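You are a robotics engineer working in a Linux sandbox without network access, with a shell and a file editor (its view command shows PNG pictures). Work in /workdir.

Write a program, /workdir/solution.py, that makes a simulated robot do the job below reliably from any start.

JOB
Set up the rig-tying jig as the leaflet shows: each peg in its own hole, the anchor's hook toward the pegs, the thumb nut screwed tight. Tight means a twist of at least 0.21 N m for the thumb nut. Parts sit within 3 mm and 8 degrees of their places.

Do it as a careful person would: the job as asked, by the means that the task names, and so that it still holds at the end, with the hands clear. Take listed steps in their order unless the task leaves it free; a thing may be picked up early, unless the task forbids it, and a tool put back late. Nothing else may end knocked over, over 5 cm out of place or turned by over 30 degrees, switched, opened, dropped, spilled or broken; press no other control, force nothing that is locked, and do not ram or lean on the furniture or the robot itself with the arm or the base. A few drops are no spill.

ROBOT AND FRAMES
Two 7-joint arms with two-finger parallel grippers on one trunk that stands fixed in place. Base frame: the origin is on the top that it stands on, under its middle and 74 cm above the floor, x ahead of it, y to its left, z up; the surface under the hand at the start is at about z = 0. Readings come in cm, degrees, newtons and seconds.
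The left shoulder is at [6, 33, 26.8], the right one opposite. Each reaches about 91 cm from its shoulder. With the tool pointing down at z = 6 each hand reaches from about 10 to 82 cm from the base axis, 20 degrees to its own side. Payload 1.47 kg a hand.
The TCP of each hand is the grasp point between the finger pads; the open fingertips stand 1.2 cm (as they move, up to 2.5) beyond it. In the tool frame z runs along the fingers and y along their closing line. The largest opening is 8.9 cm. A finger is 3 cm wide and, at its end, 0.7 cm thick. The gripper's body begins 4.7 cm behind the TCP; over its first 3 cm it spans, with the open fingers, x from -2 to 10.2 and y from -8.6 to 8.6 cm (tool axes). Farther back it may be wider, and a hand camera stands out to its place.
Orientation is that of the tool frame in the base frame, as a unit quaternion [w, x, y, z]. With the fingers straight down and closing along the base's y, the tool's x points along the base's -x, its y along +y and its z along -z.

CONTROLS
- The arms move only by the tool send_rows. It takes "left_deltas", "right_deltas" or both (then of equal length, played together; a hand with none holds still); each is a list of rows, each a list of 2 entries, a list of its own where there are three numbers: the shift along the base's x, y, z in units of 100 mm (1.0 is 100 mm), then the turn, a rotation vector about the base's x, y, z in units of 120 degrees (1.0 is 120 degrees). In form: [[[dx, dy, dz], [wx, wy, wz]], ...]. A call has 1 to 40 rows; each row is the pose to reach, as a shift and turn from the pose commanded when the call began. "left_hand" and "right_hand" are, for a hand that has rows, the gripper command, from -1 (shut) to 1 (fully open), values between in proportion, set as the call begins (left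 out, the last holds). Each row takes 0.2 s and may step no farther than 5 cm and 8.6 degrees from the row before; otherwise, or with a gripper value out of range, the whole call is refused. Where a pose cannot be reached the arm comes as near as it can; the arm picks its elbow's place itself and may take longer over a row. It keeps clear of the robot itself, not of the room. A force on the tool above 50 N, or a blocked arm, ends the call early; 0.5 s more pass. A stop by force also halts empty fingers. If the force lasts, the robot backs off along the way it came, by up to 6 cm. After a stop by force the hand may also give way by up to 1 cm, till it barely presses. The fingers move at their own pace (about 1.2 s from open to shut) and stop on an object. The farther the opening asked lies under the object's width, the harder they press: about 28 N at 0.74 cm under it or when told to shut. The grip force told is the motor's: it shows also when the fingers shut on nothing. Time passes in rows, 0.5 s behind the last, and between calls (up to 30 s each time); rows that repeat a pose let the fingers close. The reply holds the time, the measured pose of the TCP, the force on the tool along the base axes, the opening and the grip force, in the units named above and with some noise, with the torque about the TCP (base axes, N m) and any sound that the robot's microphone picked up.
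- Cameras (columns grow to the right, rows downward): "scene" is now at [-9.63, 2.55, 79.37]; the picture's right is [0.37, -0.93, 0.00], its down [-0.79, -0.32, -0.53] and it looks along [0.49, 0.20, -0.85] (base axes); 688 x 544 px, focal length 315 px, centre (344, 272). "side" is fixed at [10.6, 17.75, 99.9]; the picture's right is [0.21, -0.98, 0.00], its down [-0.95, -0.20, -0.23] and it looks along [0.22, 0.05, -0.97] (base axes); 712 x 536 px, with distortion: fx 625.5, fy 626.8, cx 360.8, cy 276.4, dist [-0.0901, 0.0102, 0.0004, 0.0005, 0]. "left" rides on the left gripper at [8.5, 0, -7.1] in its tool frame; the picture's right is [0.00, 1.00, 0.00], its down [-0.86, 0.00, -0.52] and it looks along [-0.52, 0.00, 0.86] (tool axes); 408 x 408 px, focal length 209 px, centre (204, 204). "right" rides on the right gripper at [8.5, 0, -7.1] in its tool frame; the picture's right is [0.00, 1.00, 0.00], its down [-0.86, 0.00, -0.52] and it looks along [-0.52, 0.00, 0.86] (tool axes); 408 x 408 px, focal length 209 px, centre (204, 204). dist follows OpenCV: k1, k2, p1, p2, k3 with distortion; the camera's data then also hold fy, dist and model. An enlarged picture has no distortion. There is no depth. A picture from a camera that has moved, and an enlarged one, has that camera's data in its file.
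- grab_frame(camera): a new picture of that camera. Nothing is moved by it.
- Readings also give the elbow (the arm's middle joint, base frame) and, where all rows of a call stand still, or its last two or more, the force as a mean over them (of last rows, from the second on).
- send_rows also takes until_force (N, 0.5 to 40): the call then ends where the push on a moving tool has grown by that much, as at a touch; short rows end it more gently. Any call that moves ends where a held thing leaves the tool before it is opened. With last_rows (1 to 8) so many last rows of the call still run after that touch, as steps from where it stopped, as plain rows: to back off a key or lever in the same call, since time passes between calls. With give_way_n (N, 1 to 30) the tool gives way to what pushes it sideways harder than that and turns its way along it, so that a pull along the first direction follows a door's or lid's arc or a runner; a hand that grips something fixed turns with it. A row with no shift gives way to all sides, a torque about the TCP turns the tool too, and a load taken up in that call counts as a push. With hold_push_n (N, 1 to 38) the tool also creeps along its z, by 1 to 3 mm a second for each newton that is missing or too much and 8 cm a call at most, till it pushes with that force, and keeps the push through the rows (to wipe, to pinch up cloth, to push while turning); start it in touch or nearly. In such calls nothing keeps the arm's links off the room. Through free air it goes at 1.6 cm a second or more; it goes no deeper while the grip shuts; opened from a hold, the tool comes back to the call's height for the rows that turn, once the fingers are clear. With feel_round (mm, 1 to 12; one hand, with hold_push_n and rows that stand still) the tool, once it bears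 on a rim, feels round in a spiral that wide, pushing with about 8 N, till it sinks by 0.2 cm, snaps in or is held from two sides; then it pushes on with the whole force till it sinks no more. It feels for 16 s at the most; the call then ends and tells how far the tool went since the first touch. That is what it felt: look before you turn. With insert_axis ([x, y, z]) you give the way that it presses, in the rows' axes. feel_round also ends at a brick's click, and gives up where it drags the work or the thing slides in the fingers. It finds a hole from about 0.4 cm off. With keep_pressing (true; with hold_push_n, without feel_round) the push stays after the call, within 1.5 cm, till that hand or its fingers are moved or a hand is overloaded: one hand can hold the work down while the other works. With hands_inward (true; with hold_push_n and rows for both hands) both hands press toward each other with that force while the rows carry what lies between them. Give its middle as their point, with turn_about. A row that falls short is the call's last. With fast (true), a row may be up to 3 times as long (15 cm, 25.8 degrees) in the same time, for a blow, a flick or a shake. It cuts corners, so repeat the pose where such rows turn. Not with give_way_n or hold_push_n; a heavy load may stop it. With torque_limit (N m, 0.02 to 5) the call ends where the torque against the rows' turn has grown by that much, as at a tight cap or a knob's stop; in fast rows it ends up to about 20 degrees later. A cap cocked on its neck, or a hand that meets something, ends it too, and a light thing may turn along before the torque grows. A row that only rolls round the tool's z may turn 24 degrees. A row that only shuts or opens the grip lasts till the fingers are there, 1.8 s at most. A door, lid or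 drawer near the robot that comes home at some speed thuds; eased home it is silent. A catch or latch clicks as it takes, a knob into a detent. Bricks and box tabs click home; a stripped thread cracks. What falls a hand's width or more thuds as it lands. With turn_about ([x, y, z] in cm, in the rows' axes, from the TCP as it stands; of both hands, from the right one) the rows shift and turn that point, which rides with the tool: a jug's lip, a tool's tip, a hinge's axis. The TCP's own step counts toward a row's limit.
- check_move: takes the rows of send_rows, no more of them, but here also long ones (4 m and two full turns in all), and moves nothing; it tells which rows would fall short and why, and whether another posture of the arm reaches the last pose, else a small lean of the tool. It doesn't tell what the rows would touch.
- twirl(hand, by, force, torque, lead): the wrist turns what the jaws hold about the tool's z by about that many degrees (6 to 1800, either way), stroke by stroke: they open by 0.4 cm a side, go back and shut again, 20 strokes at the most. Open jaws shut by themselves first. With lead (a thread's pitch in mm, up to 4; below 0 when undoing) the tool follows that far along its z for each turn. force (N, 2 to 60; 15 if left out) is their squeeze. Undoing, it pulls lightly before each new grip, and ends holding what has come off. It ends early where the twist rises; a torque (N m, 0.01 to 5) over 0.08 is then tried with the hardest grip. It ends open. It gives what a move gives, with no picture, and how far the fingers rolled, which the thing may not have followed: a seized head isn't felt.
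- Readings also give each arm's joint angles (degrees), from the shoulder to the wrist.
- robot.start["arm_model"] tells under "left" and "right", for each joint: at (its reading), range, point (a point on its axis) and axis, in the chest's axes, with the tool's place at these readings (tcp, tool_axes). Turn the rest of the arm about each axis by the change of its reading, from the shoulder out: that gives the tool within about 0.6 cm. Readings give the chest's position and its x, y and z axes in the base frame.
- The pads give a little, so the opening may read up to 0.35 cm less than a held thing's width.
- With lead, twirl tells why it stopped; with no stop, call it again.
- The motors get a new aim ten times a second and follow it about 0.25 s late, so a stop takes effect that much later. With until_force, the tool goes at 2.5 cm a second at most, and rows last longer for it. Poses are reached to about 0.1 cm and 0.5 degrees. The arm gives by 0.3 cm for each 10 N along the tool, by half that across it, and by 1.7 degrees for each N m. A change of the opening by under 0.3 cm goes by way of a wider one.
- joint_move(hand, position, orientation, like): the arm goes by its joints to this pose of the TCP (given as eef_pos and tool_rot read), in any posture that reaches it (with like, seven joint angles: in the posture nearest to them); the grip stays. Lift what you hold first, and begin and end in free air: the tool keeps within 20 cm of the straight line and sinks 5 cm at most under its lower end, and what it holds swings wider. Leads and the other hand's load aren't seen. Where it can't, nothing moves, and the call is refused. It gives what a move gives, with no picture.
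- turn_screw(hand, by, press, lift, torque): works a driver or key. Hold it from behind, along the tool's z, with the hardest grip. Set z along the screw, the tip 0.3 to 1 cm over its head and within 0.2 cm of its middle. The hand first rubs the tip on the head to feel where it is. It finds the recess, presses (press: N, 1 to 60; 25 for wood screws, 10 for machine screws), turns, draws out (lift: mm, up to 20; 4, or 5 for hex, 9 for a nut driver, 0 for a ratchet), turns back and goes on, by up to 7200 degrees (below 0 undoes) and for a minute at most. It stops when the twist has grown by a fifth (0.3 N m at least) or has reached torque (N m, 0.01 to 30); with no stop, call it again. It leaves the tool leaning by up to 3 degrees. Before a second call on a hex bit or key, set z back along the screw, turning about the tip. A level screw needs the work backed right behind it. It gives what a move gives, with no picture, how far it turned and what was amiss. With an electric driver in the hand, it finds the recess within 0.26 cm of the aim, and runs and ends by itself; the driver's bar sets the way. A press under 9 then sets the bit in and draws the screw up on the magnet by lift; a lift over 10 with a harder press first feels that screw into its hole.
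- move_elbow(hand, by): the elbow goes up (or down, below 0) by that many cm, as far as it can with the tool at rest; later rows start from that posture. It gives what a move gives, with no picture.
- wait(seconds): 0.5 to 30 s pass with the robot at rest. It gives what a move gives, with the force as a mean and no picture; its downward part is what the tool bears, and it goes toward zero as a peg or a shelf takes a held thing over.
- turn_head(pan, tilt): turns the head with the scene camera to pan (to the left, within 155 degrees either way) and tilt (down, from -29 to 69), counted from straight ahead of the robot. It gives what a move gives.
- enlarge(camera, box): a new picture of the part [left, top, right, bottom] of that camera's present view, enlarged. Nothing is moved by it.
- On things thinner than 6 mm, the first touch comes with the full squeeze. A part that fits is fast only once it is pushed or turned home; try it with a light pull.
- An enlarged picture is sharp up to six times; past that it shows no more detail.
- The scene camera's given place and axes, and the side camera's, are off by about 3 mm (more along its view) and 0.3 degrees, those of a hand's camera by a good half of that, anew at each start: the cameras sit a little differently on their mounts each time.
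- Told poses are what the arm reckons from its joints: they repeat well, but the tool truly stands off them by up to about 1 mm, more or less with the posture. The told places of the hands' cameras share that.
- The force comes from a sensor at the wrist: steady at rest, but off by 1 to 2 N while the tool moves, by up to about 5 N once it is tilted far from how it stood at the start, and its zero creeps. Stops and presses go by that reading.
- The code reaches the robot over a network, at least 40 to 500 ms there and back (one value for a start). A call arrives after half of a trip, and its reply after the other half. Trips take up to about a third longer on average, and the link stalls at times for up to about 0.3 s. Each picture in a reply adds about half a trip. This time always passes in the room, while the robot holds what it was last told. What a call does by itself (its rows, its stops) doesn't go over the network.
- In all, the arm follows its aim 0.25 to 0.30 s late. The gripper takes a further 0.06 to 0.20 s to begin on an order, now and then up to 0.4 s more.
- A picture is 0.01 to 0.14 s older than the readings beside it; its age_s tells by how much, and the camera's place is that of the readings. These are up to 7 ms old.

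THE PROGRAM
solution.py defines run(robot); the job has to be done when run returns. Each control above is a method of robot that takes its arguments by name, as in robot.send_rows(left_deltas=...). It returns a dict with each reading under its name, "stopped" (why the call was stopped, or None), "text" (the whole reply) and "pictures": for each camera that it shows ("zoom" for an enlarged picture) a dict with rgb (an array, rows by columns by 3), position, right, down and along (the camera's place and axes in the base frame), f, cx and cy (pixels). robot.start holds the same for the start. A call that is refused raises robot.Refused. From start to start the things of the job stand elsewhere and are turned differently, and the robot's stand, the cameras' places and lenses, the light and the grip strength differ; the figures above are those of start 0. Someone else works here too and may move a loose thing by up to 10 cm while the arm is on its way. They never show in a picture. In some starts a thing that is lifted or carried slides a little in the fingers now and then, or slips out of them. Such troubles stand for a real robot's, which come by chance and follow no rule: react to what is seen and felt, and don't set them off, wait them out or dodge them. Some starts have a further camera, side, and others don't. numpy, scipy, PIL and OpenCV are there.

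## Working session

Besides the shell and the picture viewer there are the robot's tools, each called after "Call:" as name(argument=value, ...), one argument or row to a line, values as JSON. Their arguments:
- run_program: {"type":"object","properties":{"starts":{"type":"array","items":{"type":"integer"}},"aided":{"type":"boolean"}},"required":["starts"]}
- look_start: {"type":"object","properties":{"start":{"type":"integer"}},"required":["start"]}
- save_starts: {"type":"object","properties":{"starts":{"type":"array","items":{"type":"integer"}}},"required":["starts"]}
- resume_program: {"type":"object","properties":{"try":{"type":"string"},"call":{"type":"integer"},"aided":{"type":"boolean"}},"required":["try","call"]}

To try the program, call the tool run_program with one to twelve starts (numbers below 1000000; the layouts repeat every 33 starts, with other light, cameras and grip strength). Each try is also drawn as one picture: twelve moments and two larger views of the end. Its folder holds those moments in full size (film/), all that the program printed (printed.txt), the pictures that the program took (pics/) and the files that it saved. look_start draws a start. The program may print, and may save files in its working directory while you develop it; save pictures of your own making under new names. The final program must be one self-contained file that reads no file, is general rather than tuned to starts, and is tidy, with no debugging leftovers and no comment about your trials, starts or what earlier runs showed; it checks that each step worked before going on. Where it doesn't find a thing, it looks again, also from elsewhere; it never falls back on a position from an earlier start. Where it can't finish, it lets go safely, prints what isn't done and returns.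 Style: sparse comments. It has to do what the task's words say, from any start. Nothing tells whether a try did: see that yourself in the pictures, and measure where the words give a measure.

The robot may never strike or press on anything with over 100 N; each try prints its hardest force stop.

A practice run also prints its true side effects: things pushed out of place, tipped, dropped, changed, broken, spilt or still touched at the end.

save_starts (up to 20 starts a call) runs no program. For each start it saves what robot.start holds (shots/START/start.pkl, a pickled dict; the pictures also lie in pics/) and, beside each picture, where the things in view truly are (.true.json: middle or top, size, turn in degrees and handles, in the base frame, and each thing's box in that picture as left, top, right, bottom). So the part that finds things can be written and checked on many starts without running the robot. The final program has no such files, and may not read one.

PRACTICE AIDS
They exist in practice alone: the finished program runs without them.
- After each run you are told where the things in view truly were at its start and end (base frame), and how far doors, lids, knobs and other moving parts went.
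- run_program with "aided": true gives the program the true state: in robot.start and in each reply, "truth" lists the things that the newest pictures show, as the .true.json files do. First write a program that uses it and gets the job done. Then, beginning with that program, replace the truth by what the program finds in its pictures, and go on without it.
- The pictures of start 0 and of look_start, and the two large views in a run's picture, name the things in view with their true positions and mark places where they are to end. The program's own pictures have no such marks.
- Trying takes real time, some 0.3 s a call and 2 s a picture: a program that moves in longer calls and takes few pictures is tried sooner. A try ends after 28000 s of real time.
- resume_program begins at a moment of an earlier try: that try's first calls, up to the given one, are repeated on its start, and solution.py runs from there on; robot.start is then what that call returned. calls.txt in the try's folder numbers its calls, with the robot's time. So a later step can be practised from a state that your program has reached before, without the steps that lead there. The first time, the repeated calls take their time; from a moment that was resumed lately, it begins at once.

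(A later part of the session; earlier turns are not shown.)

Call:
run_program(
  starts=[17,13,2,9,11,14,15,16,19,1,4,50],
  aided=true,
)

```text
start 17: the program ran to its end; ended at 802 s after 348 calls; force stops 0; side effects: none; picture: runs/022_start17/film.png
truly, at the start (base frame, cm): red peg middle [17.4, 31.8, 2.3], turned 162.0 degrees; blue peg middle [24.1, 23.0, 1.9], turned -66.0 degrees; yellow peg middle [45.8, 7.9, 3.5], turned -100.0 degrees; blue peg middle [16.0, 4.0, 2.3], turned 166.0 degrees; red peg middle [19.5, 38.0, 2.3], turned 101.0 degrees; hook anchor middle [16.8, 12.0, 2.2], turned -2.0 degrees; line guide middle [39.9, 26.1, 3.8], turned 165.0 degrees; felt pad middle [24.7, -20.5, 2.3], turned -90.0 degrees; leader spool middle [36.9, -28.2, 2.3], turned 39.0 degrees; brake disc middle [42.2, -4.0, 2.2], turned -90.0 degrees; thumb nut middle [17.8, -8.4, 1.0], turned 163.0 degrees; green bait towel middle [51.9, 53.0, 1.6], its own corners [[40.9, 44.4, 1.2], [62.0, 45.2, 0.3], [59.9, 63.2, 0.6], [43.4, 59.9, 3.9]], 37% lying open; jig leaflet middle [62.7, 3.0, 13.3], turned -90.0 degrees; yellow reel cloth middle [62.4, 33.4, 1.4], its own corners [[54.8, 42.9, 0.1], [53.9, 26.5, 0.1], [68.3, 25.3, 0.1], [69.6, 43.9, 0.1]], 37% lying open; green peg middle [29.7, 32.0, 3.6], turned -90.0 degrees; jig base middle [30.2, 3.0, 4.2], turned -90.0 degrees
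truly, at the end (base frame, cm): red peg middle [33.0, -2.9, 4.2], turned -142.0 degrees; blue peg middle [27.4, 0.6, 4.2], turned -59.0 degrees; yellow peg middle [33.0, 4.3, 4.2], turned -74.0 degrees; blue peg middle [27.4, 11.5, 4.2], turned 151.0 degrees; red peg middle [19.5, 38.0, 2.3], turned 101.0 degrees; hook anchor middle [30.2, 18.2, 4.1], turned -90.0 degrees; line guide middle [30.2, -6.6, 4.5], turned 90.0 degrees; felt pad middle [30.1, -11.5, 3.3], turned -108.0 degrees; leader spool middle [30.2, -11.6, 4.6], turned 52.0 degrees; brake disc middle [30.2, -11.6, 5.8], turned -102.0 degrees; thumb nut middle [30.1, -11.6, 6.7], turned -179.0 degrees; red boot sock middle [17.7, 54.4, 0.5], its own corners (two of the hem, then the upper outer ends) [[35.8, 50.0, 0.8], [18.4, 62.8, 0.3], [-1.6, 52.8, 0.3], [2.0, 46.5, 1.2]], the middle of its top edge [20.5, 53.3, 0.6], 100% lying open; red boot sock middle [17.7, 48.1, 0.3], its own corners (two of the hem, then the upper outer ends) [[35.8, 43.7, 0.6], [18.3, 56.5, 0.1], [-1.7, 46.6, 0.2], [2.0, 40.0, 0.6]], the middle of its top edge [20.5, 46.9, 0.2], 100% lying open
The jig is set up.

start 13: the program ran to its end; ended at 952 s after 445 calls; force stops 0; side effects: none; picture: runs/022_start13/film.png
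truly, at the start (base frame, cm): red peg middle [47.6, 9.4, 3.5], turned -18.0 degrees; blue peg middle [43.5, 25.1, 3.5], turned 136.0 degrees; yellow peg middle [47.0, 20.6, 3.5], turned -153.0 degrees; blue peg middle [16.7, 29.6, 0.7], turned -52.0 degrees; red peg middle [38.9, 31.4, 3.5], turned -13.0 degrees; hook anchor middle [20.0, 23.5, 3.4], turned 23.0 degrees; line guide middle [20.2, 8.9, 3.8], turned -87.0 degrees; felt pad middle [24.7, -20.5, 2.3], turned -90.0 degrees; leader spool middle [38.6, -24.5, 2.3], turned 17.0 degrees; brake disc middle [42.2, -4.0, 2.2], turned -90.0 degrees; thumb nut middle [17.6, -11.1, 1.4], turned 97.0 degrees; jig leaflet middle [62.5, 2.4, 13.3], turned -90.0 degrees; green peg middle [29.7, 32.0, 3.6], turned -90.0 degrees; jig base middle [30.2, 3.0, 4.2], turned -90.0 degrees; jig kit board middle [35.2, 3.0, 1.3], turned -90.0 degrees
truly, at the end (base frame, cm): red peg middle [33.0, 15.1, 4.2], turned 57.0 degrees; blue peg middle [27.4, 11.5, 4.2], turned 149.0 degrees; yellow peg middle [33.0, 4.2, 4.2], turned -168.0 degrees; blue peg middle [27.4, 0.7, 4.2], turned -174.0 degrees; red peg middle [33.0, -2.9, 4.2], turned -75.0 degrees; hook anchor middle [30.2, 18.2, 4.1], turned -90.0 degrees; line guide middle [30.2, -6.5, 4.5], turned -90.0 degrees; felt pad middle [30.2, -11.6, 3.3], turned -60.0 degrees; leader spool middle [30.2, -11.6, 4.6], turned 79.0 degrees; brake disc middle [30.1, -11.5, 5.8], turned -166.0 degrees; thumb nut middle [30.2, -11.5, 6.7], turned -129.0 degrees; red boot sock middle [17.7, 54.4, 0.5], its own corners (two of the hem, then the upper outer ends) [[35.7, 50.1, 0.8], [18.3, 62.8, 0.3], [-1.6, 52.8, 0.3], [2.0, 46.5, 1.2]], the middle of its top edge [20.5, 53.3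, 0.6], 100% lying open; red boot sock middle [17.7, 48.1, 0.3], its own corners (two of the hem, then the upper outer ends) [[35.8, 43.8, 0.6], [18.3, 56.5, 0.1], [-1.8, 46.6, 0.2], [2.0, 40.0, 0.6]], the middle of its top edge [20.5, 47.0, 0.2], 100% lying open
Trying again: the blue peg can't be put there as it is held.
Trying again: a part slipped out of the fingers.
The jig is set up.

start 2: the program ran to its end; ended at 1190 s after 557 calls; force stops 0; side effects: none; picture: runs/022_start2/film.png
truly, at the start (base frame, cm): red peg middle [17.5, 49.3, 0.7], turned 179.0 degrees; blue peg middle [47.9, 46.0, 3.5], turned -55.0 degrees; yellow peg middle [16.9, 38.6, 0.7], turned -104.0 degrees; blue peg middle [36.2, 57.7, 2.3], turned -107.0 degrees; red peg middle [15.7, 16.9, 2.3], turned 19.0 degrees; hook anchor middle [43.3, 34.2, 3.4], turned -136.0 degrees; line guide middle [16.8, 54.7, 0.8], turned -159.0 degrees; felt pad middle [24.7, -0.5, 2.3], turned -90.0 degrees; leader spool middle [18.1, 24.4, 2.0], turned 83.0 degrees; brake disc middle [42.2, 16.0, 2.2], turned -90.0 degrees; thumb nut middle [48.0, 3.3, 2.0], turned 158.0 degrees; red boot sock middle [17.7, 74.4, 0.5], its own corners (two of the hem, then the upper outer ends) [[35.8, 70.0, 0.8], [18.4, 82.8, 0.3], [-1.6, 72.8, 0.3], [2.0, 66.5, 1.2]], the middle of its top edge [20.5, 73.3, 0.6], 100% lying open; red boot sock middle [17.7, 68.1, 0.3], its own corners (two of the hem, then the upper outer ends) [[35.8, 63.7, 0.6], [18.3, 76.5, 0.1], [-1.7, 66.6, 0.2], [2.0, 60.0, 0.6]], the middle of its top edge [20.5, 66.9, 0.2], 100% lying open; jig base middle [30.2, 23.0, 4.2], turned -90.0 degrees; jig kit board middle [35.2, 23.0, 1.3], turned -90.0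 degrees; jig leaflet middle [62.7, 21.7, 13.3], turned -91.0 degrees
truly, at the end (base frame, cm): red peg middle [33.1, 17.1, 4.2], turned 126.0 degrees; blue peg middle [27.4, 31.4, 4.2], turned -102.0 degrees; yellow peg middle [33.0, 24.2, 4.2], turned -57.0 degrees; blue peg middle [27.5, 20.6, 4.2], turned -7.0 degrees; red peg middle [33.0, 35.0, 4.2], turned 136.0 degrees; hook anchor middle [30.2, 38.2, 4.1], turned -90.0 degrees; line guide middle [30.2, 13.4, 4.5], turned -90.0 degrees; felt pad middle [30.2, 8.5, 3.3], turned -30.0 degrees; leader spool middle [30.2, 8.4, 4.6], turned 154.0 degrees; brake disc middle [30.2, 8.4, 5.8], turned -45.0 degrees; thumb nut middle [30.2, 8.4, 6.7], turned 158.0 degrees; red boot sock middle [17.7, 74.4, 0.5], its own corners (two of the hem, then the upper outer ends) [[35.8, 70.0, 0.8], [18.4, 82.8, 0.3], [-1.6, 72.8, 0.3], [2.0, 66.5, 1.2]], the middle of its top edge [20.5, 73.3, 0.6], 100% lying open; red boot sock middle [17.7, 68.1, 0.3], its own corners (two of the hem, then the upper outer ends) [[35.8, 63.7, 0.6], [18.3, 76.5, 0.1], [-1.7, 66.6, 0.2], [2.0, 60.0, 0.6]], the middle of its top edge [20.5, 66.9, 0.2], 100% lying open; green peg middle [29.7, 52.0, 3.6], turned -90.0 degrees
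Trying again: a part slipped out of the fingers.
Trying again: a part slipped out of the fingers.
The jig is set up.

start 9: the program ran to its end; ended at 894 s after 446 calls; force stops 0; side effects: none; picture: runs/022_start9/film.png
truly, at the start (base frame, cm): red peg middle [21.4, 24.0, 3.5], turned 93.0 degrees; blue peg middle [49.3, 26.6, 3.5], turned -42.0 degrees; yellow peg middle [41.6, 23.3, 3.5], turned -79.0 degrees; blue peg middle [44.3, 36.2, 3.5], turned 123.0 degrees; red peg middle [20.7, 10.7, 3.5], turned -58.0 degrees; hook anchor middle [18.3, 39.2, 2.2], turned -65.0 degrees; line guide middle [41.7, -15.6, 3.8], turned 65.0 degrees; felt pad middle [24.7, -20.5, 2.3], turned -90.0 degrees; leader spool middle [16.4, -24.8, 1.1], turned 66.0 degrees; brake disc middle [42.2, -4.0, 2.2], turned -90.0 degrees; thumb nut middle [15.0, -1.9, 0.8], turned 25.0 degrees; green peg middle [29.7, 32.0, 3.6], turned -90.0 degrees; jig kit board middle [35.2, 3.0, 1.3], turned -90.0 degrees; jig base middle [30.2, 3.0, 4.2], turned -90.0 degrees; jig leaflet middle [62.7, 3.0, 13.3], turned -90.0 degrees; yellow reel cloth middle [62.4, 33.5, 1.4], its own corners [[54.8, 42.9, 0.1], [53.9, 26.5, 0.1], [68.3, 25.3, 0.1], [69.6, 43.9, 0.1]], 37% lying open
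truly, at the end (base frame, cm): red peg middle [33.0, -3.0, 4.2], turned 72.0 degrees; blue peg middle [27.3, 11.3, 4.2], turned -88.0 degrees; yellow peg middle [32.9, 4.1, 4.2], turned -99.0 degrees; blue peg middle [27.4, 0.5, 4.2], turned 60.0 degrees; red peg middle [33.0, 14.9, 4.2], turned -74.0 degrees; hook anchor middle [30.2, 18.1, 4.1], turned -90.0 degrees; line guide middle [30.2, -6.6, 4.5], turned 90.0 degrees; felt pad middle [30.2, -11.6, 3.3], turned -74.0 degrees; leader spool middle [30.2, -11.6, 4.6], turned 111.0 degrees; brake disc middle [30.2, -11.6, 5.8], turned -105.0 degrees; thumb nut middle [30.2, -11.6, 6.7], turned -61.0 degrees; red boot sock middle [17.7, 54.4, 0.5], its own corners (two of the hem, then the upper outer ends) [[35.7, 50.1, 0.8], [18.3, 62.8, 0.3], [-1.6, 52.8, 0.3], [2.0, 46.5, 1.2]], the middle of its top edge [20.5, 53.3, 0.6], 100% lying open; red boot sock middle [17.7, 48.1, 0.3], its own corners (two of the hem, then the upper outer ends) [[35.8, 43.8, 0.6], [18.3, 56.5, 0.1], [-1.8, 46.6, 0.2], [2.0, 40.0, 0.6]], the middle of its top edge [20.5, 47.0, 0.2], 100% lying open
Trying again: the fingers did not close well on the thumb nut.
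The jig is set up.

start 11: the program ran to its end; ended at 961 s after 373 calls; force stops 0; side effects: none; picture: runs/022_start11/film.png
truly, at the start (base frame, cm): red peg middle [49.3, 21.2, 3.5], turned -150.0 degrees; blue peg middle [46.7, 26.8, 3.5], turned 110.0 degrees; yellow peg middle [17.2, 25.9, 2.3], turned -134.0 degrees; blue peg middle [43.2, 33.0, 3.5], turned 130.0 degrees; red peg middle [15.9, 1.8, 2.3], turned -8.0 degrees; hook anchor middle [16.3, -3.7, 2.2], turned 72.0 degrees; line guide middle [48.7, 4.6, 3.8], turned 6.0 degrees; felt pad middle [24.7, -20.5, 2.3], turned -90.0 degrees; leader spool middle [31.5, -28.5, 2.3], turned 55.0 degrees; brake disc middle [42.2, -4.0, 2.2], turned -90.0 degrees; thumb nut middle [30.5, -18.9, 2.0], turned -48.0 degrees; green peg middle [29.7, 32.0, 3.6], turned -90.0 degrees; jig kit board middle [35.2, 3.0, 1.3], turned -90.0 degrees; jig leaflet middle [62.7, 3.0, 13.3], turned -90.0 degrees; jig base middle [30.2, 3.0, 4.2], turned -90.0 degrees; yellow reel cloth middle [62.4, 33.5, 1.4], its own corners [[54.8, 42.9, 0.1], [53.9, 26.5, 0.1], [68.3, 25.3, 0.1], [69.6, 43.9, 0.1]], 37% lying open
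truly, at the end (base frame, cm): red peg middle [33.0, 15.0, 4.2], turned 134.0 degrees; blue peg middle [27.4, 11.4, 4.2], turned 63.0 degrees; yellow peg middle [33.0, 4.2, 4.2], turned -108.0 degrees; blue peg middle [27.4, 0.6, 4.2], turned 54.0 degrees; red peg middle [33.0, -3.0, 4.2], turned -53.0 degrees; hook anchor middle [30.2, 18.2, 4.1], turned -90.0 degrees; line guide middle [30.2, -6.6, 4.5], turned 90.0 degrees; felt pad middle [30.2, -11.6, 3.3], turned -74.0 degrees; leader spool middle [30.1, -11.6, 4.6], turned 67.0 degrees; brake disc middle [30.2, -11.7, 5.8], turned -103.0 degrees; thumb nut middle [30.2, -11.6, 6.7], turned -59.0 degrees; red boot sock middle [17.7, 54.4, 0.5], its own corners (two of the hem, then the upper outer ends) [[35.7, 50.1, 0.8], [18.3, 62.8, 0.3], [-1.6, 52.8, 0.3], [2.0, 46.5, 1.2]], the middle of its top edge [20.5, 53.3, 0.6], 100% lying open; red boot sock middle [17.7, 48.1, 0.3], its own corners (two of the hem, then the upper outer ends) [[35.8, 43.8, 0.6], [18.3, 56.5, 0.1], [-1.8, 46.6, 0.2], [2.0, 40.0, 0.6]], the middle of its top edge [20.5, 47.0, 0.2], 100% lying open
The jig is set up.

start 14: the program ran to its end; ended at 884 s after 386 calls; force stops 0; side effects: none; picture: runs/022_start14/film.png
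truly, at the start (base frame, cm): red peg middle [16.8, 55.8, 2.3], turned -95.0 degrees; blue peg middle [46.8, 49.0, 3.5], turned -118.0 degrees; yellow peg middle [17.7, 30.1, 2.3], turned 91.0 degrees; blue peg middle [19.8, 36.7, 3.5], turned -121.0 degrees; red peg middle [15.0, 43.5, 2.3], turned 125.0 degrees; hook anchor middle [48.7, 44.9, 3.4], turned 2.0 degrees; line guide middle [27.6, 56.9, 3.8], turned -145.0 degrees; felt pad middle [24.7, -0.5, 2.3], turned -90.0 degrees; leader spool middle [17.1, -0.9, 1.8], turned 26.0 degrees; brake disc middle [42.2, 16.0, 2.2], turned -90.0 degrees; thumb nut middle [46.8, -0.7, 2.0], turned 90.0 degrees; jig base middle [30.2, 23.0, 4.2], turned -90.0 degrees; jig kit board middle [35.2, 23.0, 1.3], turned -90.0 degrees; red boot sock middle [17.7, 74.4, 0.5], its own corners (two of the hem, then the upper outer ends) [[35.7, 70.1, 0.8], [18.3, 82.8, 0.3], [-1.7, 72.8, 0.3], [2.0, 66.5, 1.2]], the middle of its top edge [20.5, 73.3, 0.6], 100% lying open; red boot sock middle [17.7, 68.1, 0.3], its own corners (two of the hem, then the upper outer ends) [[35.8, 63.8, 0.6], [18.3, 76.5, 0.1], [-1.8, 66.6, 0.2], [2.0, 60.0, 0.6]], the middle of its top edge [20.5, 67.0, 0.2], 100% lying open; jig leaflet middle [62.7, 23.0, 13.3], turned -90.0 degrees
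truly, at the end (base frame, cm): red peg middle [33.0, 17.1, 4.2], turned -113.0 degrees; blue peg middle [27.3, 20.7, 4.2], turned 179.0 degrees; yellow peg middle [33.0, 24.3, 4.2], turned 72.0 degrees; blue peg middle [27.4, 31.4, 4.2], turned -92.0 degrees; red peg middle [33.0, 35.0, 4.2], turned 171.0 degrees; hook anchor middle [30.2, 38.2, 4.1], turned -91.0 degrees; line guide middle [30.1, 13.5, 4.5], turned 90.0 degrees; felt pad middle [30.1, 8.5, 3.3], turned -15.0 degrees; leader spool middle [30.1, 8.5, 4.6], turned 49.0 degrees; brake disc middle [30.2, 8.5, 5.8], turned -120.0 degrees; thumb nut middle [30.1, 8.5, 6.7], turned 64.0 degrees; red boot sock middle [17.7, 74.4, 0.5], its own corners (two of the hem, then the upper outer ends) [[35.7, 70.1, 0.8], [18.3, 82.8, 0.3], [-1.7, 72.8, 0.3], [2.0, 66.5, 1.2]], the middle of its top edge [20.5, 73.3, 0.6], 100% lying open; red boot sock middle [17.7, 68.1, 0.3], its own corners (two of the hem, then the upper outer ends) [[35.8, 63.8, 0.6], [18.3, 76.5, 0.1], [-1.8, 66.6, 0.2], [2.0, 60.0, 0.6]], the middle of its top edge [20.5, 67.0, 0.2], 100% lying open; green peg middle [29.7, 52.0, 3.6], turned -90.0 degrees
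The jig is set up.

start 15: the program ran to its end; ended at 1059 s after 432 calls; force stops 0; side effects: none; picture: runs/022_start15/film.png
truly, at the start (base frame, cm): red peg middle [15.9, 26.3, 2.3], turned 63.0 degrees; blue peg middle [20.8, 26.7, 3.5], turned -99.0 degrees; yellow peg middle [15.3, 21.9, 2.3], turned -23.0 degrees; blue peg middle [23.6, 27.8, 1.9], turned 130.0 degrees; red peg middle [46.8, 16.3, 3.5], turned -78.0 degrees; hook anchor middle [19.8, 40.6, 3.4], turned -31.0 degrees; line guide middle [44.1, -8.1, 3.8], turned -22.0 degrees; felt pad middle [24.7, -15.5, 2.3], turned -90.0 degrees; leader spool middle [28.0, -26.6, 2.1], turned -15.0 degrees; brake disc middle [42.2, 1.0, 2.2], turned -90.0 degrees; thumb nut middle [49.6, 5.1, 2.0], turned 149.0 degrees; jig leaflet middle [62.9, 6.1, 13.3], turned -90.0 degrees; red boot sock middle [17.7, 59.4, 0.5], its own corners (two of the hem, then the upper outer ends) [[35.7, 55.1, 0.8], [18.3, 67.8, 0.3], [-1.6, 57.8, 0.3], [2.0, 51.5, 1.2]], the middle of its top edge [20.5, 58.3, 0.6], 100% lying open; red boot sock middle [17.7, 53.1, 0.3], its own corners (two of the hem, then the upper outer ends) [[35.8, 48.8, 0.6], [18.3, 61.5, 0.1], [-1.8, 51.6, 0.2], [2.0, 45.0, 0.6]], the middle of its top edge [20.5, 52.0, 0.2], 100% lying open; jig base middle [30.2, 8.0, 4.2], turned -90.0 degrees; jig kit board middle [35.2, 8.0, 1.3], turned -90.0 degrees
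truly, at the end (base frame, cm): red peg middle [33.0, 2.0, 4.2], turned 136.0 degrees; blue peg middle [27.4, 16.5, 4.2], turned -110.0 degrees; yellow peg middle [33.0, 9.2, 4.2], turned -39.0 degrees; blue peg middle [27.4, 5.6, 4.2], turned 61.0 degrees; red peg middle [33.0, 20.1, 4.2], turned -125.0 degrees; hook anchor middle [30.2, 23.2, 4.1], turned -90.0 degrees; line guide middle [30.1, -1.6, 4.5], turned -90.0 degrees; felt pad middle [30.1, -6.6, 3.3], turned -75.0 degrees; leader spool middle [30.1, -6.5, 4.6], turned 168.0 degrees; brake disc middle [30.2, -6.6, 5.8], turned -90.0 degrees; thumb nut middle [30.1, -6.6, 6.7], turned 96.0 degrees; red boot sock middle [17.7, 59.4, 0.5], its own corners (two of the hem, then the upper outer ends) [[35.7, 55.1, 0.8], [18.3, 67.8, 0.3], [-1.6, 57.8, 0.3], [2.0, 51.5, 1.2]], the middle of its top edge [20.5, 58.3, 0.6], 100% lying open; red boot sock middle [17.7, 53.1, 0.3], its own corners (two of the hem, then the upper outer ends) [[35.8, 48.8, 0.6], [18.3, 61.5, 0.1], [-1.8, 51.6, 0.2], [2.0, 45.0, 0.6]], the middle of its top edge [20.5, 52.0, 0.2], 100% lying open
The jig is set up.

start 16: the program ran to its end; ended at 791 s after 369 calls; force stops 0; side effects: none; picture: runs/022_start16/film.png
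truly, at the start (base frame, cm): red peg middle [13.3, 11.8, 2.3], turned -124.0 degrees; blue peg middle [10.2, 22.0, 0.7], turned 67.0 degrees; yellow peg middle [39.4, 34.7, 3.5], turned 5.0 degrees; blue peg middle [42.9, 20.0, 3.5], turned 83.0 degrees; red peg middle [14.7, 21.6, 3.5], turned -88.0 degrees; hook anchor middle [15.7, 16.9, 3.4], turned -121.0 degrees; line guide middle [24.2, 38.1, 2.6], turned -121.0 degrees; felt pad middle [19.7, -20.5, 2.3], turned -90.0 degrees; leader spool middle [42.5, -20.9, 2.3], turned -92.0 degrees; brake disc middle [37.2, -4.0, 2.2], turned -90.0 degrees; thumb nut middle [12.2, -17.6, 0.8], turned 40.0 degrees; jig leaflet middle [58.4, 1.6, 13.3], turned -91.0 degrees; jig base middle [25.2, 3.0, 4.2], turned -90.0 degrees; jig kit board middle [30.2, 3.0, 1.3], turned -90.0 degrees; green bait towel middle [46.9, 53.0, 1.6], its own corners [[35.9, 44.5, 1.2], [57.0, 45.3, 0.3], [54.9, 63.2, 0.6], [38.4, 59.9, 3.9]], 37% lying open; yellow reel cloth middle [57.4, 33.5, 1.4], its own corners [[49.8, 42.9, 0.1], [48.9, 26.5, 0.1], [63.3, 25.3, 0.1], [64.6, 43.9, 0.1]], 37% lying open
truly, at the end (base frame, cm): red peg middle [28.0, -3.0, 4.2], turned -137.0 degrees; blue peg middle [22.3, 0.6, 4.2], turned -120.0 degrees; yellow peg middle [39.4, 34.7, 3.5], turned 5.0 degrees; blue peg middle [22.4, 11.4, 4.2], turned 97.0 degrees; red peg middle [28.0, 15.0, 4.2], turned -109.0 degrees; hook anchor middle [25.2, 18.1, 4.1], turned -90.0 degrees; line guide middle [25.1, -6.6, 4.5], turned -90.0 degrees; felt pad middle [25.1, -11.7, 3.3], turned -89.0 degrees; leader spool middle [25.2, -11.6, 4.6], turned -108.0 degrees; brake disc middle [25.1, -11.6, 5.8], turned -120.0 degrees; thumb nut middle [25.2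, -11.6, 6.7], turned 50.0 degrees; red boot sock middle [12.7, 54.4, 0.5], its own corners (two of the hem, then the upper outer ends) [[30.7, 50.1, 0.8], [13.3, 62.8, 0.3], [-6.6, 52.8, 0.3], [-3.0, 46.5, 1.2]], the middle of its top edge [15.5, 53.3, 0.6], 100% lying open; red boot sock middle [12.7, 48.1, 0.3], its own corners (two of the hem, then the upper outer ends) [[30.8, 43.8, 0.6], [13.3, 56.5, 0.1], [-6.8, 46.6, 0.2], [-3.0, 40.0, 0.6]], the middle of its top edge [15.5, 47.0, 0.2], 100% lying open
The jig is set up.

start 19: the program ran to its end; ended at 873 s after 394 calls; force stops 0; side effects: none; picture: runs/022_start19/film.png
truly, at the start (base frame, cm): red peg middle [16.3, 14.9, 2.3], turned 6.0 degrees; blue peg middle [40.9, 40.0, 2.3], turned 80.0 degrees; yellow peg middle [50.6, 19.6, 3.5], turned 104.0 degrees; blue peg middle [41.2, 31.0, 3.5], turned 77.0 degrees; red peg middle [48.5, -2.0, 3.5], turned -138.0 degrees; hook anchor middle [32.8, 38.6, 1.5], turned 13.0 degrees; line guide middle [17.5, 25.9, 2.6], turned -34.0 degrees; felt pad middle [24.7, -20.5, 2.3], turned -90.0 degrees; leader spool middle [15.6, -8.3, 1.1], turned 63.0 degrees; brake disc middle [42.2, -4.0, 2.2], turned -90.0 degrees; thumb nut middle [33.4, -27.3, 2.0], turned -167.0 degrees; jig leaflet middle [63.4, 2.0, 13.3], turned -89.0 degrees; green peg middle [29.7, 32.0, 3.6], turned -90.0 degrees; jig base middle [30.2, 3.0, 4.2], turned -90.0 degrees; jig kit board middle [35.2, 3.0, 1.3], turned -90.0 degrees; yellow reel cloth middle [62.4, 33.5, 1.4], its own corners [[54.8, 42.9, 0.1], [53.9, 26.5, 0.1], [68.3, 25.3, 0.1], [69.6, 43.9, 0.1]], 37% lying open
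truly, at the end (base frame, cm): red peg middle [33.0, 15.0, 4.2], turned 18.0 degrees; blue peg middle [27.4, 0.6, 4.2], turned 77.0 degrees; yellow peg middle [32.9, 4.2, 4.2], turned 68.0 degrees; blue peg middle [27.4, 11.4, 4.2], turned 46.0 degrees; red peg middle [33.0, -3.0, 4.2], turned -151.0 degrees; hook anchor middle [30.1, 18.1, 4.1], turned -90.0 degrees; line guide middle [30.2, -6.6, 4.5], turned -90.0 degrees; felt pad middle [30.1, -11.6, 3.3], turned -58.0 degrees; leader spool middle [30.1, -11.6, 4.6], turned 76.0 degrees; brake disc middle [30.1, -11.6, 5.8], turned -119.0 degrees; thumb nut middle [30.2, -11.6, 6.7], turned 165.0 degrees; red boot sock middle [17.7, 54.4, 0.5], its own corners (two of the hem, then the upper outer ends) [[35.7, 50.1, 0.8], [18.3, 62.8, 0.3], [-1.6, 52.8, 0.3], [2.0, 46.5, 1.2]], the middle of its top edge [20.5, 53.3, 0.6], 100% lying open; red boot sock middle [17.7, 48.1, 0.3], its own corners (two of the hem, then the upper outer ends) [[35.8, 43.8, 0.6], [18.3, 56.5, 0.1], [-1.8, 46.6, 0.2], [2.0, 40.0, 0.6]], the middle of its top edge [20.5, 47.0, 0.2], 100% lying open
Trying again: the anchor is not where it was.
The jig is set up.

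start 1: the program ran to its end; ended at 734 s after 357 calls; force stops 0; side effects: none; picture: runs/022_start1/film.png
truly, at the start (base frame, cm): red peg middle [38.3, 9.4, 3.5], turned 36.0 degrees; blue peg middle [43.1, 27.6, 3.5], turned -102.0 degrees; yellow peg middle [19.7, 30.3, 3.5], turned -103.0 degrees; blue peg middle [39.1, 40.1, 2.3], turned -35.0 degrees; red peg middle [44.9, 8.0, 3.5], turned 125.0 degrees; hook anchor middle [20.1, 17.3, 3.4], turned -28.0 degrees; line guide middle [23.5, 35.5, 3.8], turned 17.0 degrees; felt pad middle [24.7, -20.5, 2.3], turned -90.0 degrees; leader spool middle [45.9, 1.9, 2.3], turned -8.0 degrees; brake disc middle [42.2, -4.0, 2.2], turned -90.0 degrees; thumb nut middle [31.2, -27.5, 2.0], turned -92.0 degrees; green peg middle [29.7, 32.0, 3.6], turned -90.0 degrees; jig base middle [30.2, 3.0, 4.2], turned -90.0 degrees; jig kit board middle [35.2, 3.0, 1.3], turned -90.0 degrees; jig leaflet middle [62.7, 3.0, 13.3], turned -90.0 degrees; yellow reel cloth middle [62.4, 33.5, 1.4], its own corners [[54.8, 42.9, 0.1], [53.9, 26.5, 0.1], [68.3, 25.3, 0.1], [69.6, 43.9, 0.1]], 37% lying open
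truly, at the end (base frame, cm): red peg middle [33.0, 15.1, 4.2], turned -10.0 degrees; blue peg middle [27.4, 11.4, 4.2], turned -88.0 degrees; yellow peg middle [33.0, 4.3, 4.2], turned -18.0 degrees; blue peg middle [27.4, 0.6, 4.2], turned -157.0 degrees; red peg middle [33.0, -2.9, 4.2], turned 81.0 degrees; hook anchor middle [30.2, 18.2, 4.1], turned -91.0 degrees; line guide middle [30.1, -6.5, 4.5], turned -90.0 degrees; felt pad middle [30.2, -11.6, 3.3], turned -60.0 degrees; leader spool middle [30.2, -11.5, 4.6], turned -54.0 degrees; brake disc middle [30.2, -11.6, 5.8], turned -118.0 degrees; thumb nut middle [30.2, -11.6, 6.7], turned -111.0 degrees; red boot sock middle [17.7, 54.4, 0.5], its own corners (two of the hem, then the upper outer ends) [[35.7, 50.1, 0.8], [18.3, 62.8, 0.3], [-1.6, 52.8, 0.3], [2.0, 46.5, 1.2]], the middle of its top edge [20.5, 53.3, 0.6], 100% lying open; red boot sock middle [17.7, 48.1, 0.3], its own corners (two of the hem, then the upper outer ends) [[35.8, 43.8, 0.6], [18.3, 56.5, 0.1], [-1.8, 46.6, 0.2], [2.0, 40.0, 0.6]], the middle of its top edge [20.5, 47.0, 0.2], 100% lying open
The jig is set up.

start 4: the program ran to its end; ended at 945 s after 382 calls; force stops 0; side effects: none; picture: runs/022_start4/film.png
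truly, at the start (base frame, cm): red peg middle [23.8, 33.1, 3.5], turned 12.0 degrees; blue peg middle [39.0, 31.2, 3.5], turned -158.0 degrees; yellow peg middle [17.6, 48.0, 2.3], turned -42.0 degrees; blue peg middle [39.6, 9.7, 3.5], turned 165.0 degrees; red peg middle [38.8, 42.6, 3.5], turned 74.0 degrees; hook anchor middle [44.5, 36.7, 3.4], turned -142.0 degrees; line guide middle [47.2, 24.2, 3.8], turned 33.0 degrees; felt pad middle [24.7, -10.5, 2.3], turned -90.0 degrees; leader spool middle [44.3, -14.4, 2.3], turned -127.0 degrees; brake disc middle [42.2, 6.0, 2.2], turned -90.0 degrees; thumb nut middle [20.5, 5.6, 2.0], turned 42.0 degrees; green peg middle [29.7, 42.0, 3.6], turned -90.0 degrees; jig leaflet middle [63.0, 13.1, 13.3], turned -89.0 degrees; green bait towel middle [51.9, 63.0, 1.6], its own corners [[40.9, 54.4, 1.2], [62.0, 55.2, 0.3], [59.9, 73.2, 0.6], [43.4, 69.9, 3.9]], 37% lying open; jig base middle [30.2, 13.0, 4.2], turned -90.0 degrees; jig kit board middle [35.2, 13.0, 1.3], turned -90.0 degrees
truly, at the end (base frame, cm): red peg middle [33.0, 25.0, 4.2], turned -69.0 degrees; blue peg middle [27.5, 21.4, 4.2], turned -100.0 degrees; yellow peg middle [33.1, 14.2, 4.2], turned 110.0 degrees; blue peg middle [27.4, 10.6, 4.2], turned 149.0 degrees; red peg middle [33.0, 7.0, 4.2], turned 101.0 degrees; hook anchor middle [30.2, 28.1, 4.1], turned -90.0 degrees; line guide middle [30.2, 3.4, 4.5], turned 90.0 degrees; felt pad middle [30.2, -1.5, 3.3], turned -47.0 degrees; leader spool middle [30.3, -1.7, 4.6], turned -66.0 degrees; brake disc middle [30.2, -1.6, 5.8], turned -90.0 degrees; thumb nut middle [30.2, -1.6, 6.7], turned 78.0 degrees; red boot sock middle [17.7, 64.4, 0.5], its own corners (two of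 the hem, then the upper outer ends) [[35.8, 60.0, 0.8], [18.4, 72.8, 0.3], [-1.6, 62.8, 0.3], [2.0, 56.5, 1.2]], the middle of its top edge [20.5, 63.3, 0.6], 100% lying open; red boot sock middle [17.7, 58.1, 0.3], its own corners (two of the hem, then the upper outer ends) [[35.8, 53.7, 0.6], [18.3, 66.5, 0.1], [-1.7, 56.6, 0.2], [2.0, 50.0, 0.6]], the middle of its top edge [20.5, 56.9, 0.2], 100% lying open
The jig is set up.

start 50: the program ran to its end; ended at 1578 s after 808 calls; force stops 0; side effects: none; picture: runs/022_start50/film.png
truly, at the start (base frame, cm): red peg middle [17.4, 31.8, 2.3], turned 162.0 degrees; blue peg middle [24.1, 23.1, 1.9], turned -66.0 degrees; yellow peg middle [45.8, 7.9, 3.5], turned -100.0 degrees; blue peg middle [16.0, 4.0, 2.3], turned 166.0 degrees; red peg middle [19.5, 38.0, 2.3], turned 101.0 degrees; hook anchor middle [16.8, 12.0, 2.2], turned -1.0 degrees; line guide middle [39.9, 26.1, 3.8], turned 165.0 degrees; felt pad middle [24.7, -20.5, 2.3], turned -90.0 degrees; leader spool middle [36.9, -28.2, 2.3], turned 39.0 degrees; brake disc middle [42.2, -4.0, 2.2], turned -90.0 degrees; thumb nut middle [17.9, -8.4, 1.0], turned 163.0 degrees; green peg middle [29.7, 32.0, 3.6], turned -90.0 degrees; jig leaflet middle [62.7, 3.0, 13.3], turned -90.0 degrees; green bait towel middle [51.9, 53.0, 1.6], its own corners [[40.9, 44.5, 1.2], [62.0, 45.3, 0.3], [59.9, 63.2, 0.6], [43.4, 59.9, 3.9]], 37% lying open; yellow reel cloth middle [62.4, 33.5, 1.4], its own corners [[54.8, 42.9, 0.1], [53.9, 26.5, 0.1], [68.3, 25.3, 0.1], [69.6, 43.9, 0.1]], 37% lying open; jig kit board middle [35.2, 3.0, 1.3], turned -90.0 degrees
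truly, at the end (base frame, cm): red peg middle [33.0, 15.0, 4.2], turned 169.0 degrees; blue peg middle [27.4, 0.6, 4.2], turned 48.0 degrees; yellow peg middle [33.0, 4.3, 4.2], turned -98.0 degrees; blue peg middle [27.4, 11.5, 4.2], turned 153.0 degrees; red peg middle [33.0, -2.9, 4.2], turned 159.0 degrees; hook anchor middle [30.2, 18.2, 4.1], turned -90.0 degrees; line guide middle [30.2, -6.6, 4.5], turned 90.0 degrees; felt pad middle [30.2, -11.5, 3.3], turned -94.0 degrees; leader spool middle [30.2, -11.6, 4.6], turned 42.0 degrees; brake disc middle [30.2, -11.6, 5.8], turned -116.0 degrees; thumb nut middle [17.8, -8.4, 1.0], turned 163.0 degrees; red boot sock middle [17.7, 54.4, 0.5], its own corners (two of the hem, then the upper outer ends) [[35.7, 50.1, 0.8], [18.3, 62.8, 0.3], [-1.6, 52.8, 0.3], [2.0, 46.5, 1.2]], the middle of its top edge [20.5, 53.3, 0.6], 100% lying open; red boot sock middle [17.7, 48.1, 0.3], its own corners (two of the hem, then the upper outer ends) [[35.8, 43.8, 0.6], [18.3, 56.5, 0.1], [-1.8, 46.6, 0.2], [2.0, 40.0, 0.6]], the middle of its top edge [20.5, 47.0, 0.2], 100% lying open
Trying again: the thumb nut is not where it was.
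Trying again: the thumb nut is not where it was.
Trying again: the thumb nut was not found.
Trying again: the thumb nut is not where it was.
Trying again: the thumb nut is not where it was.
Trying again: the thumb nut was not found.
Trying again: the thumb nut is not where it was.
Trying again: the thumb nut is not where it was.
Trying again: the thumb nut was not found.
Trying again: the thumb nut is not where it was.
Trying again: the thumb nut is not where it was.
Trying again: the thumb nut was not found.
Stopped because the thumb nut could not be fitted. Not done: thumb nut.
```

```bash
cd /workdir && for r in 022_start17 022_start16; do echo == $r; grep "FILL\|check\|inserted" runs/$r/log.txt | sed 's/ \+/ /g' | cut -c1-190; done
```

```text
== 022_start17
 40 84 FILL anchor 0
 70 173 inserted lift -0.09
 74 176 check anchor home True lift -0.12 at [30.21 18.03 4. ] tilt 0 yaw -90 ERR [ 0.01 -0.07 -0.1 ] (tilt 0 yaw -90.0) sc 9.1 e 0.82 p 0.48 #10
 74 176 FILL guide 0
 91 207 inserted lift -0.13
 95 210 check guide home True lift -0.12 at [30.22 -6.72 4.39] tilt 0 yaw -89 ERR [ 0.02 -0.12 -0.11] (tilt 0 yaw 90.0) sc 8.1 e 0.83 p 0.41 #18
 95 210 FILL blue peg 0
 116 248 inserted lift -0.08
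 120 251 check blue peg home True lift -0.17 at [27.39 11.29 4.06] tilt 0 yaw -90 ERR [-0.01 -0.11 -0.14] (tilt 0 yaw 151.0) sc 7.3 e 0.73 p 0.86 #26
 120 251 FILL yellow peg 0
 141 286 inserted lift -0.08
 145 289 check yellow peg home True lift -0.15 at [33.01 4.11 4.07] tilt 0 yaw -90 ERR [ 0.01 -0.09 -0.13] (tilt 0 yaw -74.0) sc 6.4 e 0.70 p 0.72 #34
 145 289 FILL blue peg 0
 170 335 inserted lift -0.16
 174 338 check blue peg home True lift -0.11 at [27.32 0.47 4.13] tilt 0 yaw -90 ERR [-0.08 -0.13 -0.07] (tilt 0 yaw -59.0) sc 8.4 e 0.67 p 0.90 #42
 174 338 FILL red peg 0
 193 374 inserted lift -0.06
 197 377 check red peg home True lift -0.16 at [32.98 -3.12 4.09] tilt 0 yaw -90 ERR [-0.02 -0.12 -0.11] (tilt 0 yaw -142.0) sc 8.2 e 0.69 p 0.82 #50
 197 377 FILL felt pad 0
 223 446 inserted lift 0.36
 227 449 check felt pad home True lift -0.01 at [ 30.1 -11.52 3.33] tilt 0 yaw -90 ERR [-0.1 -0.02 -0.07] (tilt 0 yaw -108.0) sc 14.6 e 0.83 p 0.73 #57
 227 449 FILL spool 0
 245 494 inserted lift -0.02
 249 496 check spool home True lift -0.04 at [ 30.2 -11.57 4.57] tilt 0 yaw -90 ERR [-0.1 0.03 -0.03] (tilt 0 yaw 52.0) sc 51.8 e 0.92 p 0.83 #65
 249 496 FILL brake disc 0
 271 534 inserted lift 0.54
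 275 537 check brake disc home True lift -0.11 at [ 30.19 -11.58 5.69] tilt 0 yaw -90 ERR [-0.11 0.02 -0.11] (tilt 0 yaw -102.0) sc 9.7 e 0.84 p 0.45 #72
 275 537 FILL thumb nut 0
 300 584 inserted lift 0.81
 309 743 check thumb nut home True lift -0.00 at [ 30.07 -11.52 6.61] tilt 0 yaw -90 ERR [-0.03 0.08 -0.09] (tilt 0 yaw -179.0) sc 11.2 e 0.79 p 0.80 #81
 314 750 check anchor home True lift -0.11 at [30.16 18.21 4.03] tilt 0 yaw -90 ERR [-0.04 0.01 -0.07] (tilt 0 yaw -90.0) sc 8.9 e 0.81 p 0.52 #83
 319 758 check guide home True lift -0.07 at [30.06 -6.6 4.51] tilt 0 yaw -89 ERR [-0.14 0. 0.01] (tilt 0 yaw 90.0) sc 8.3 e 0.81 p 0.42 #85
 324 765 check blue peg home True lift -0.16 at [27.3 11.47 4.11] tilt 0 yaw -90 ERR [-0.1 -0.03 -0.09] (tilt 0 yaw 151.0) sc 7.8 e 0.78 p 0.86 #87
 329 772 check yellow peg home True lift -0.12 at [32.9 4.28 4.1 ] tilt 0 yaw -90 ERR [-0.1 -0.02 -0.1 ] (tilt 0 yaw -74.0) sc 7.6 e 0.80 p 0.74 #89
 334 779 check blue peg home True lift -0.23 at [27.28 0.7 4. ] tilt 0 yaw -90 ERR [-0.12 0.1 -0.2 ] (tilt 0 yaw -59.0) sc 8.2 e 0.82 p 0.90 #91
 339 785 check red peg home True lift -0.13 at [32.91 -2.92 4.09] tilt 0 yaw -90 ERR [-0.09 -0.02 -0.11] (tilt 0 yaw -142.0) sc 7.3 e 0.82 p 0.64 #93
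 344 792 check thumb nut home True lift 0.01 at [ 30.06 -11.52 6.66] tilt 0 yaw -90 ERR [-0.04 0.08 -0.04] (tilt 0 yaw -179.0) sc 11.0 e 0.75 p 0.82 #95
== 022_start16
 41 77 FILL anchor 0
 95 226 inserted lift -0.09
 99 228 check anchor home True lift -0.07 at [25.28 18.2 4.06] tilt 0 yaw -90 ERR [ 0.08 0.1 -0.04] (tilt 0 yaw -90.0) sc 5.7 e 0.78 p 0.28 #13
 99 228 FILL guide 0
 118 261 inserted lift -0.10
 122 263 check guide home True lift -0.04 at [25.25 -6.64 4.49] tilt 0 yaw -90 ERR [ 0.05 -0.04 -0.01] (tilt 0 yaw -90.0) sc 11.1 e 0.95 p 0.55 #21
 122 263 FILL red peg 0
 143 300 inserted lift -0.09
 147 303 check red peg home True lift -0.12 at [28.08 15.04 4.09] tilt 0 yaw -90 ERR [ 0.08 0.04 -0.11] (tilt 0 yaw -109.0) sc 7.8 e 0.71 p 0.84 #29
 147 303 FILL blue peg 0
 168 333 inserted lift -0.13
 172 336 check blue peg home True lift -0.08 at [22.49 11.42 4.15] tilt 0 yaw -90 ERR [ 0.09 0.02 -0.05] (tilt 0 yaw 97.0) sc 5.9 e 0.62 p 0.80 #37
 172 336 FILL blue peg 0
 197 378 inserted lift -0.10
 201 381 check blue peg home True lift -0.09 at [22.4 0.63 4.14] tilt 0 yaw -90 ERR [ 0. 0.03 -0.06] (tilt 0 yaw -120.0) sc 8.9 e 0.75 p 0.76 #45
 201 381 FILL red peg 0
 222 414 inserted lift -0.10
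 226 417 check red peg home True lift -0.20 at [28.08 -3. 4.01] tilt 0 yaw -90 ERR [ 0.08 -0. -0.19] (tilt 0 yaw -137.0) sc 6.8 e 0.71 p 0.80 #53
 226 417 FILL felt pad 0
 251 462 inserted lift 0.68
 255 465 check felt pad home True lift -0.06 at [ 25.22 -11.79 3.3 ] tilt 1 yaw -90 ERR [ 0.02 -0.19 -0.1 ] (tilt 0 yaw -89.0) sc 12.4 e 0.81 p 0.71 #60
 255 465 FILL spool 0
 274 507 inserted lift -0.02
 278 509 check spool home True lift -0.04 at [ 25.33 -11.74 4.56] tilt 0 yaw -90 ERR [ 0.03 -0.14 -0.04] (tilt 0 yaw -107.0) sc 54.1 e 0.92 p 0.89 #68
 278 509 FILL brake disc 0
 299 542 inserted lift 0.69
 303 544 check brake disc home True lift -0.01 at [ 25.29 -11.66 5.79] tilt 0 yaw -90 ERR [ 0.09 -0.06 -0.01] (tilt 0 yaw -120.0) sc 8.4 e 0.80 p 0.39 #75
 303 544 FILL thumb nut 0
 322 575 inserted lift 0.77
 331 741 check thumb nut home True lift 0.01 at [ 25.23 -11.68 6.67] tilt 0 yaw -90 ERR [ 0.03 -0.08 -0.03] (tilt 0 yaw 50.0) sc 11.5 e 0.82 p 0.80 #83
 336 746 check anchor home True lift -0.14 at [25.27 18.09 3.98] tilt 0 yaw -89 ERR [ 0.07 -0.01 -0.12] (tilt 0 yaw -90.0) sc 9.9 e 0.81 p 0.55 #85
 341 752 check guide home True lift -0.09 at [25.18 -6.68 4.45] tilt 0 yaw -89 ERR [ 0.08 -0.08 -0.05] (tilt 0 yaw -90.0) sc 9.5 e 0.85 p 0.49 #87
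 346 758 check red peg home True lift -0.13 at [28.04 14.93 4.09] tilt 0 yaw -90 ERR [ 0.04 -0.07 -0.11] (tilt 0 yaw -109.0) sc 6.9 e 0.71 p 0.81 #89
 351 763 check blue peg home True lift -0.18 at [22.43 11.34 4.04] tilt 0 yaw -90 ERR [ 0.03 -0.06 -0.16] (tilt 0 yaw 97.0) sc 7.9 e 0.80 p 0.81 #91
 356 769 check blue peg home True lift -0.15 at [22.39 0.52 4.06] tilt 0 yaw -90 ERR [ 0.09 -0.08 -0.14] (tilt 0 yaw -120.0) sc 6.8 e 0.72 p 0.78 #93
 361 776 check red peg home True lift -0.19 at [28.06 -3.11 4.06] tilt 0 yaw -90 ERR [ 0.06 -0.11 -0.14] (tilt 0 yaw -137.0) sc 7.7 e 0.81 p 0.77 #95
 366 782 check thumb nut home True lift 0.03 at [ 25.21 -11.7 6.7 ] tilt 0 yaw -90 ERR [ 0.01 -0.1 -0. ] (tilt 0 yaw 50.0) sc 11.4 e 0.77 p 0.83 #97
```

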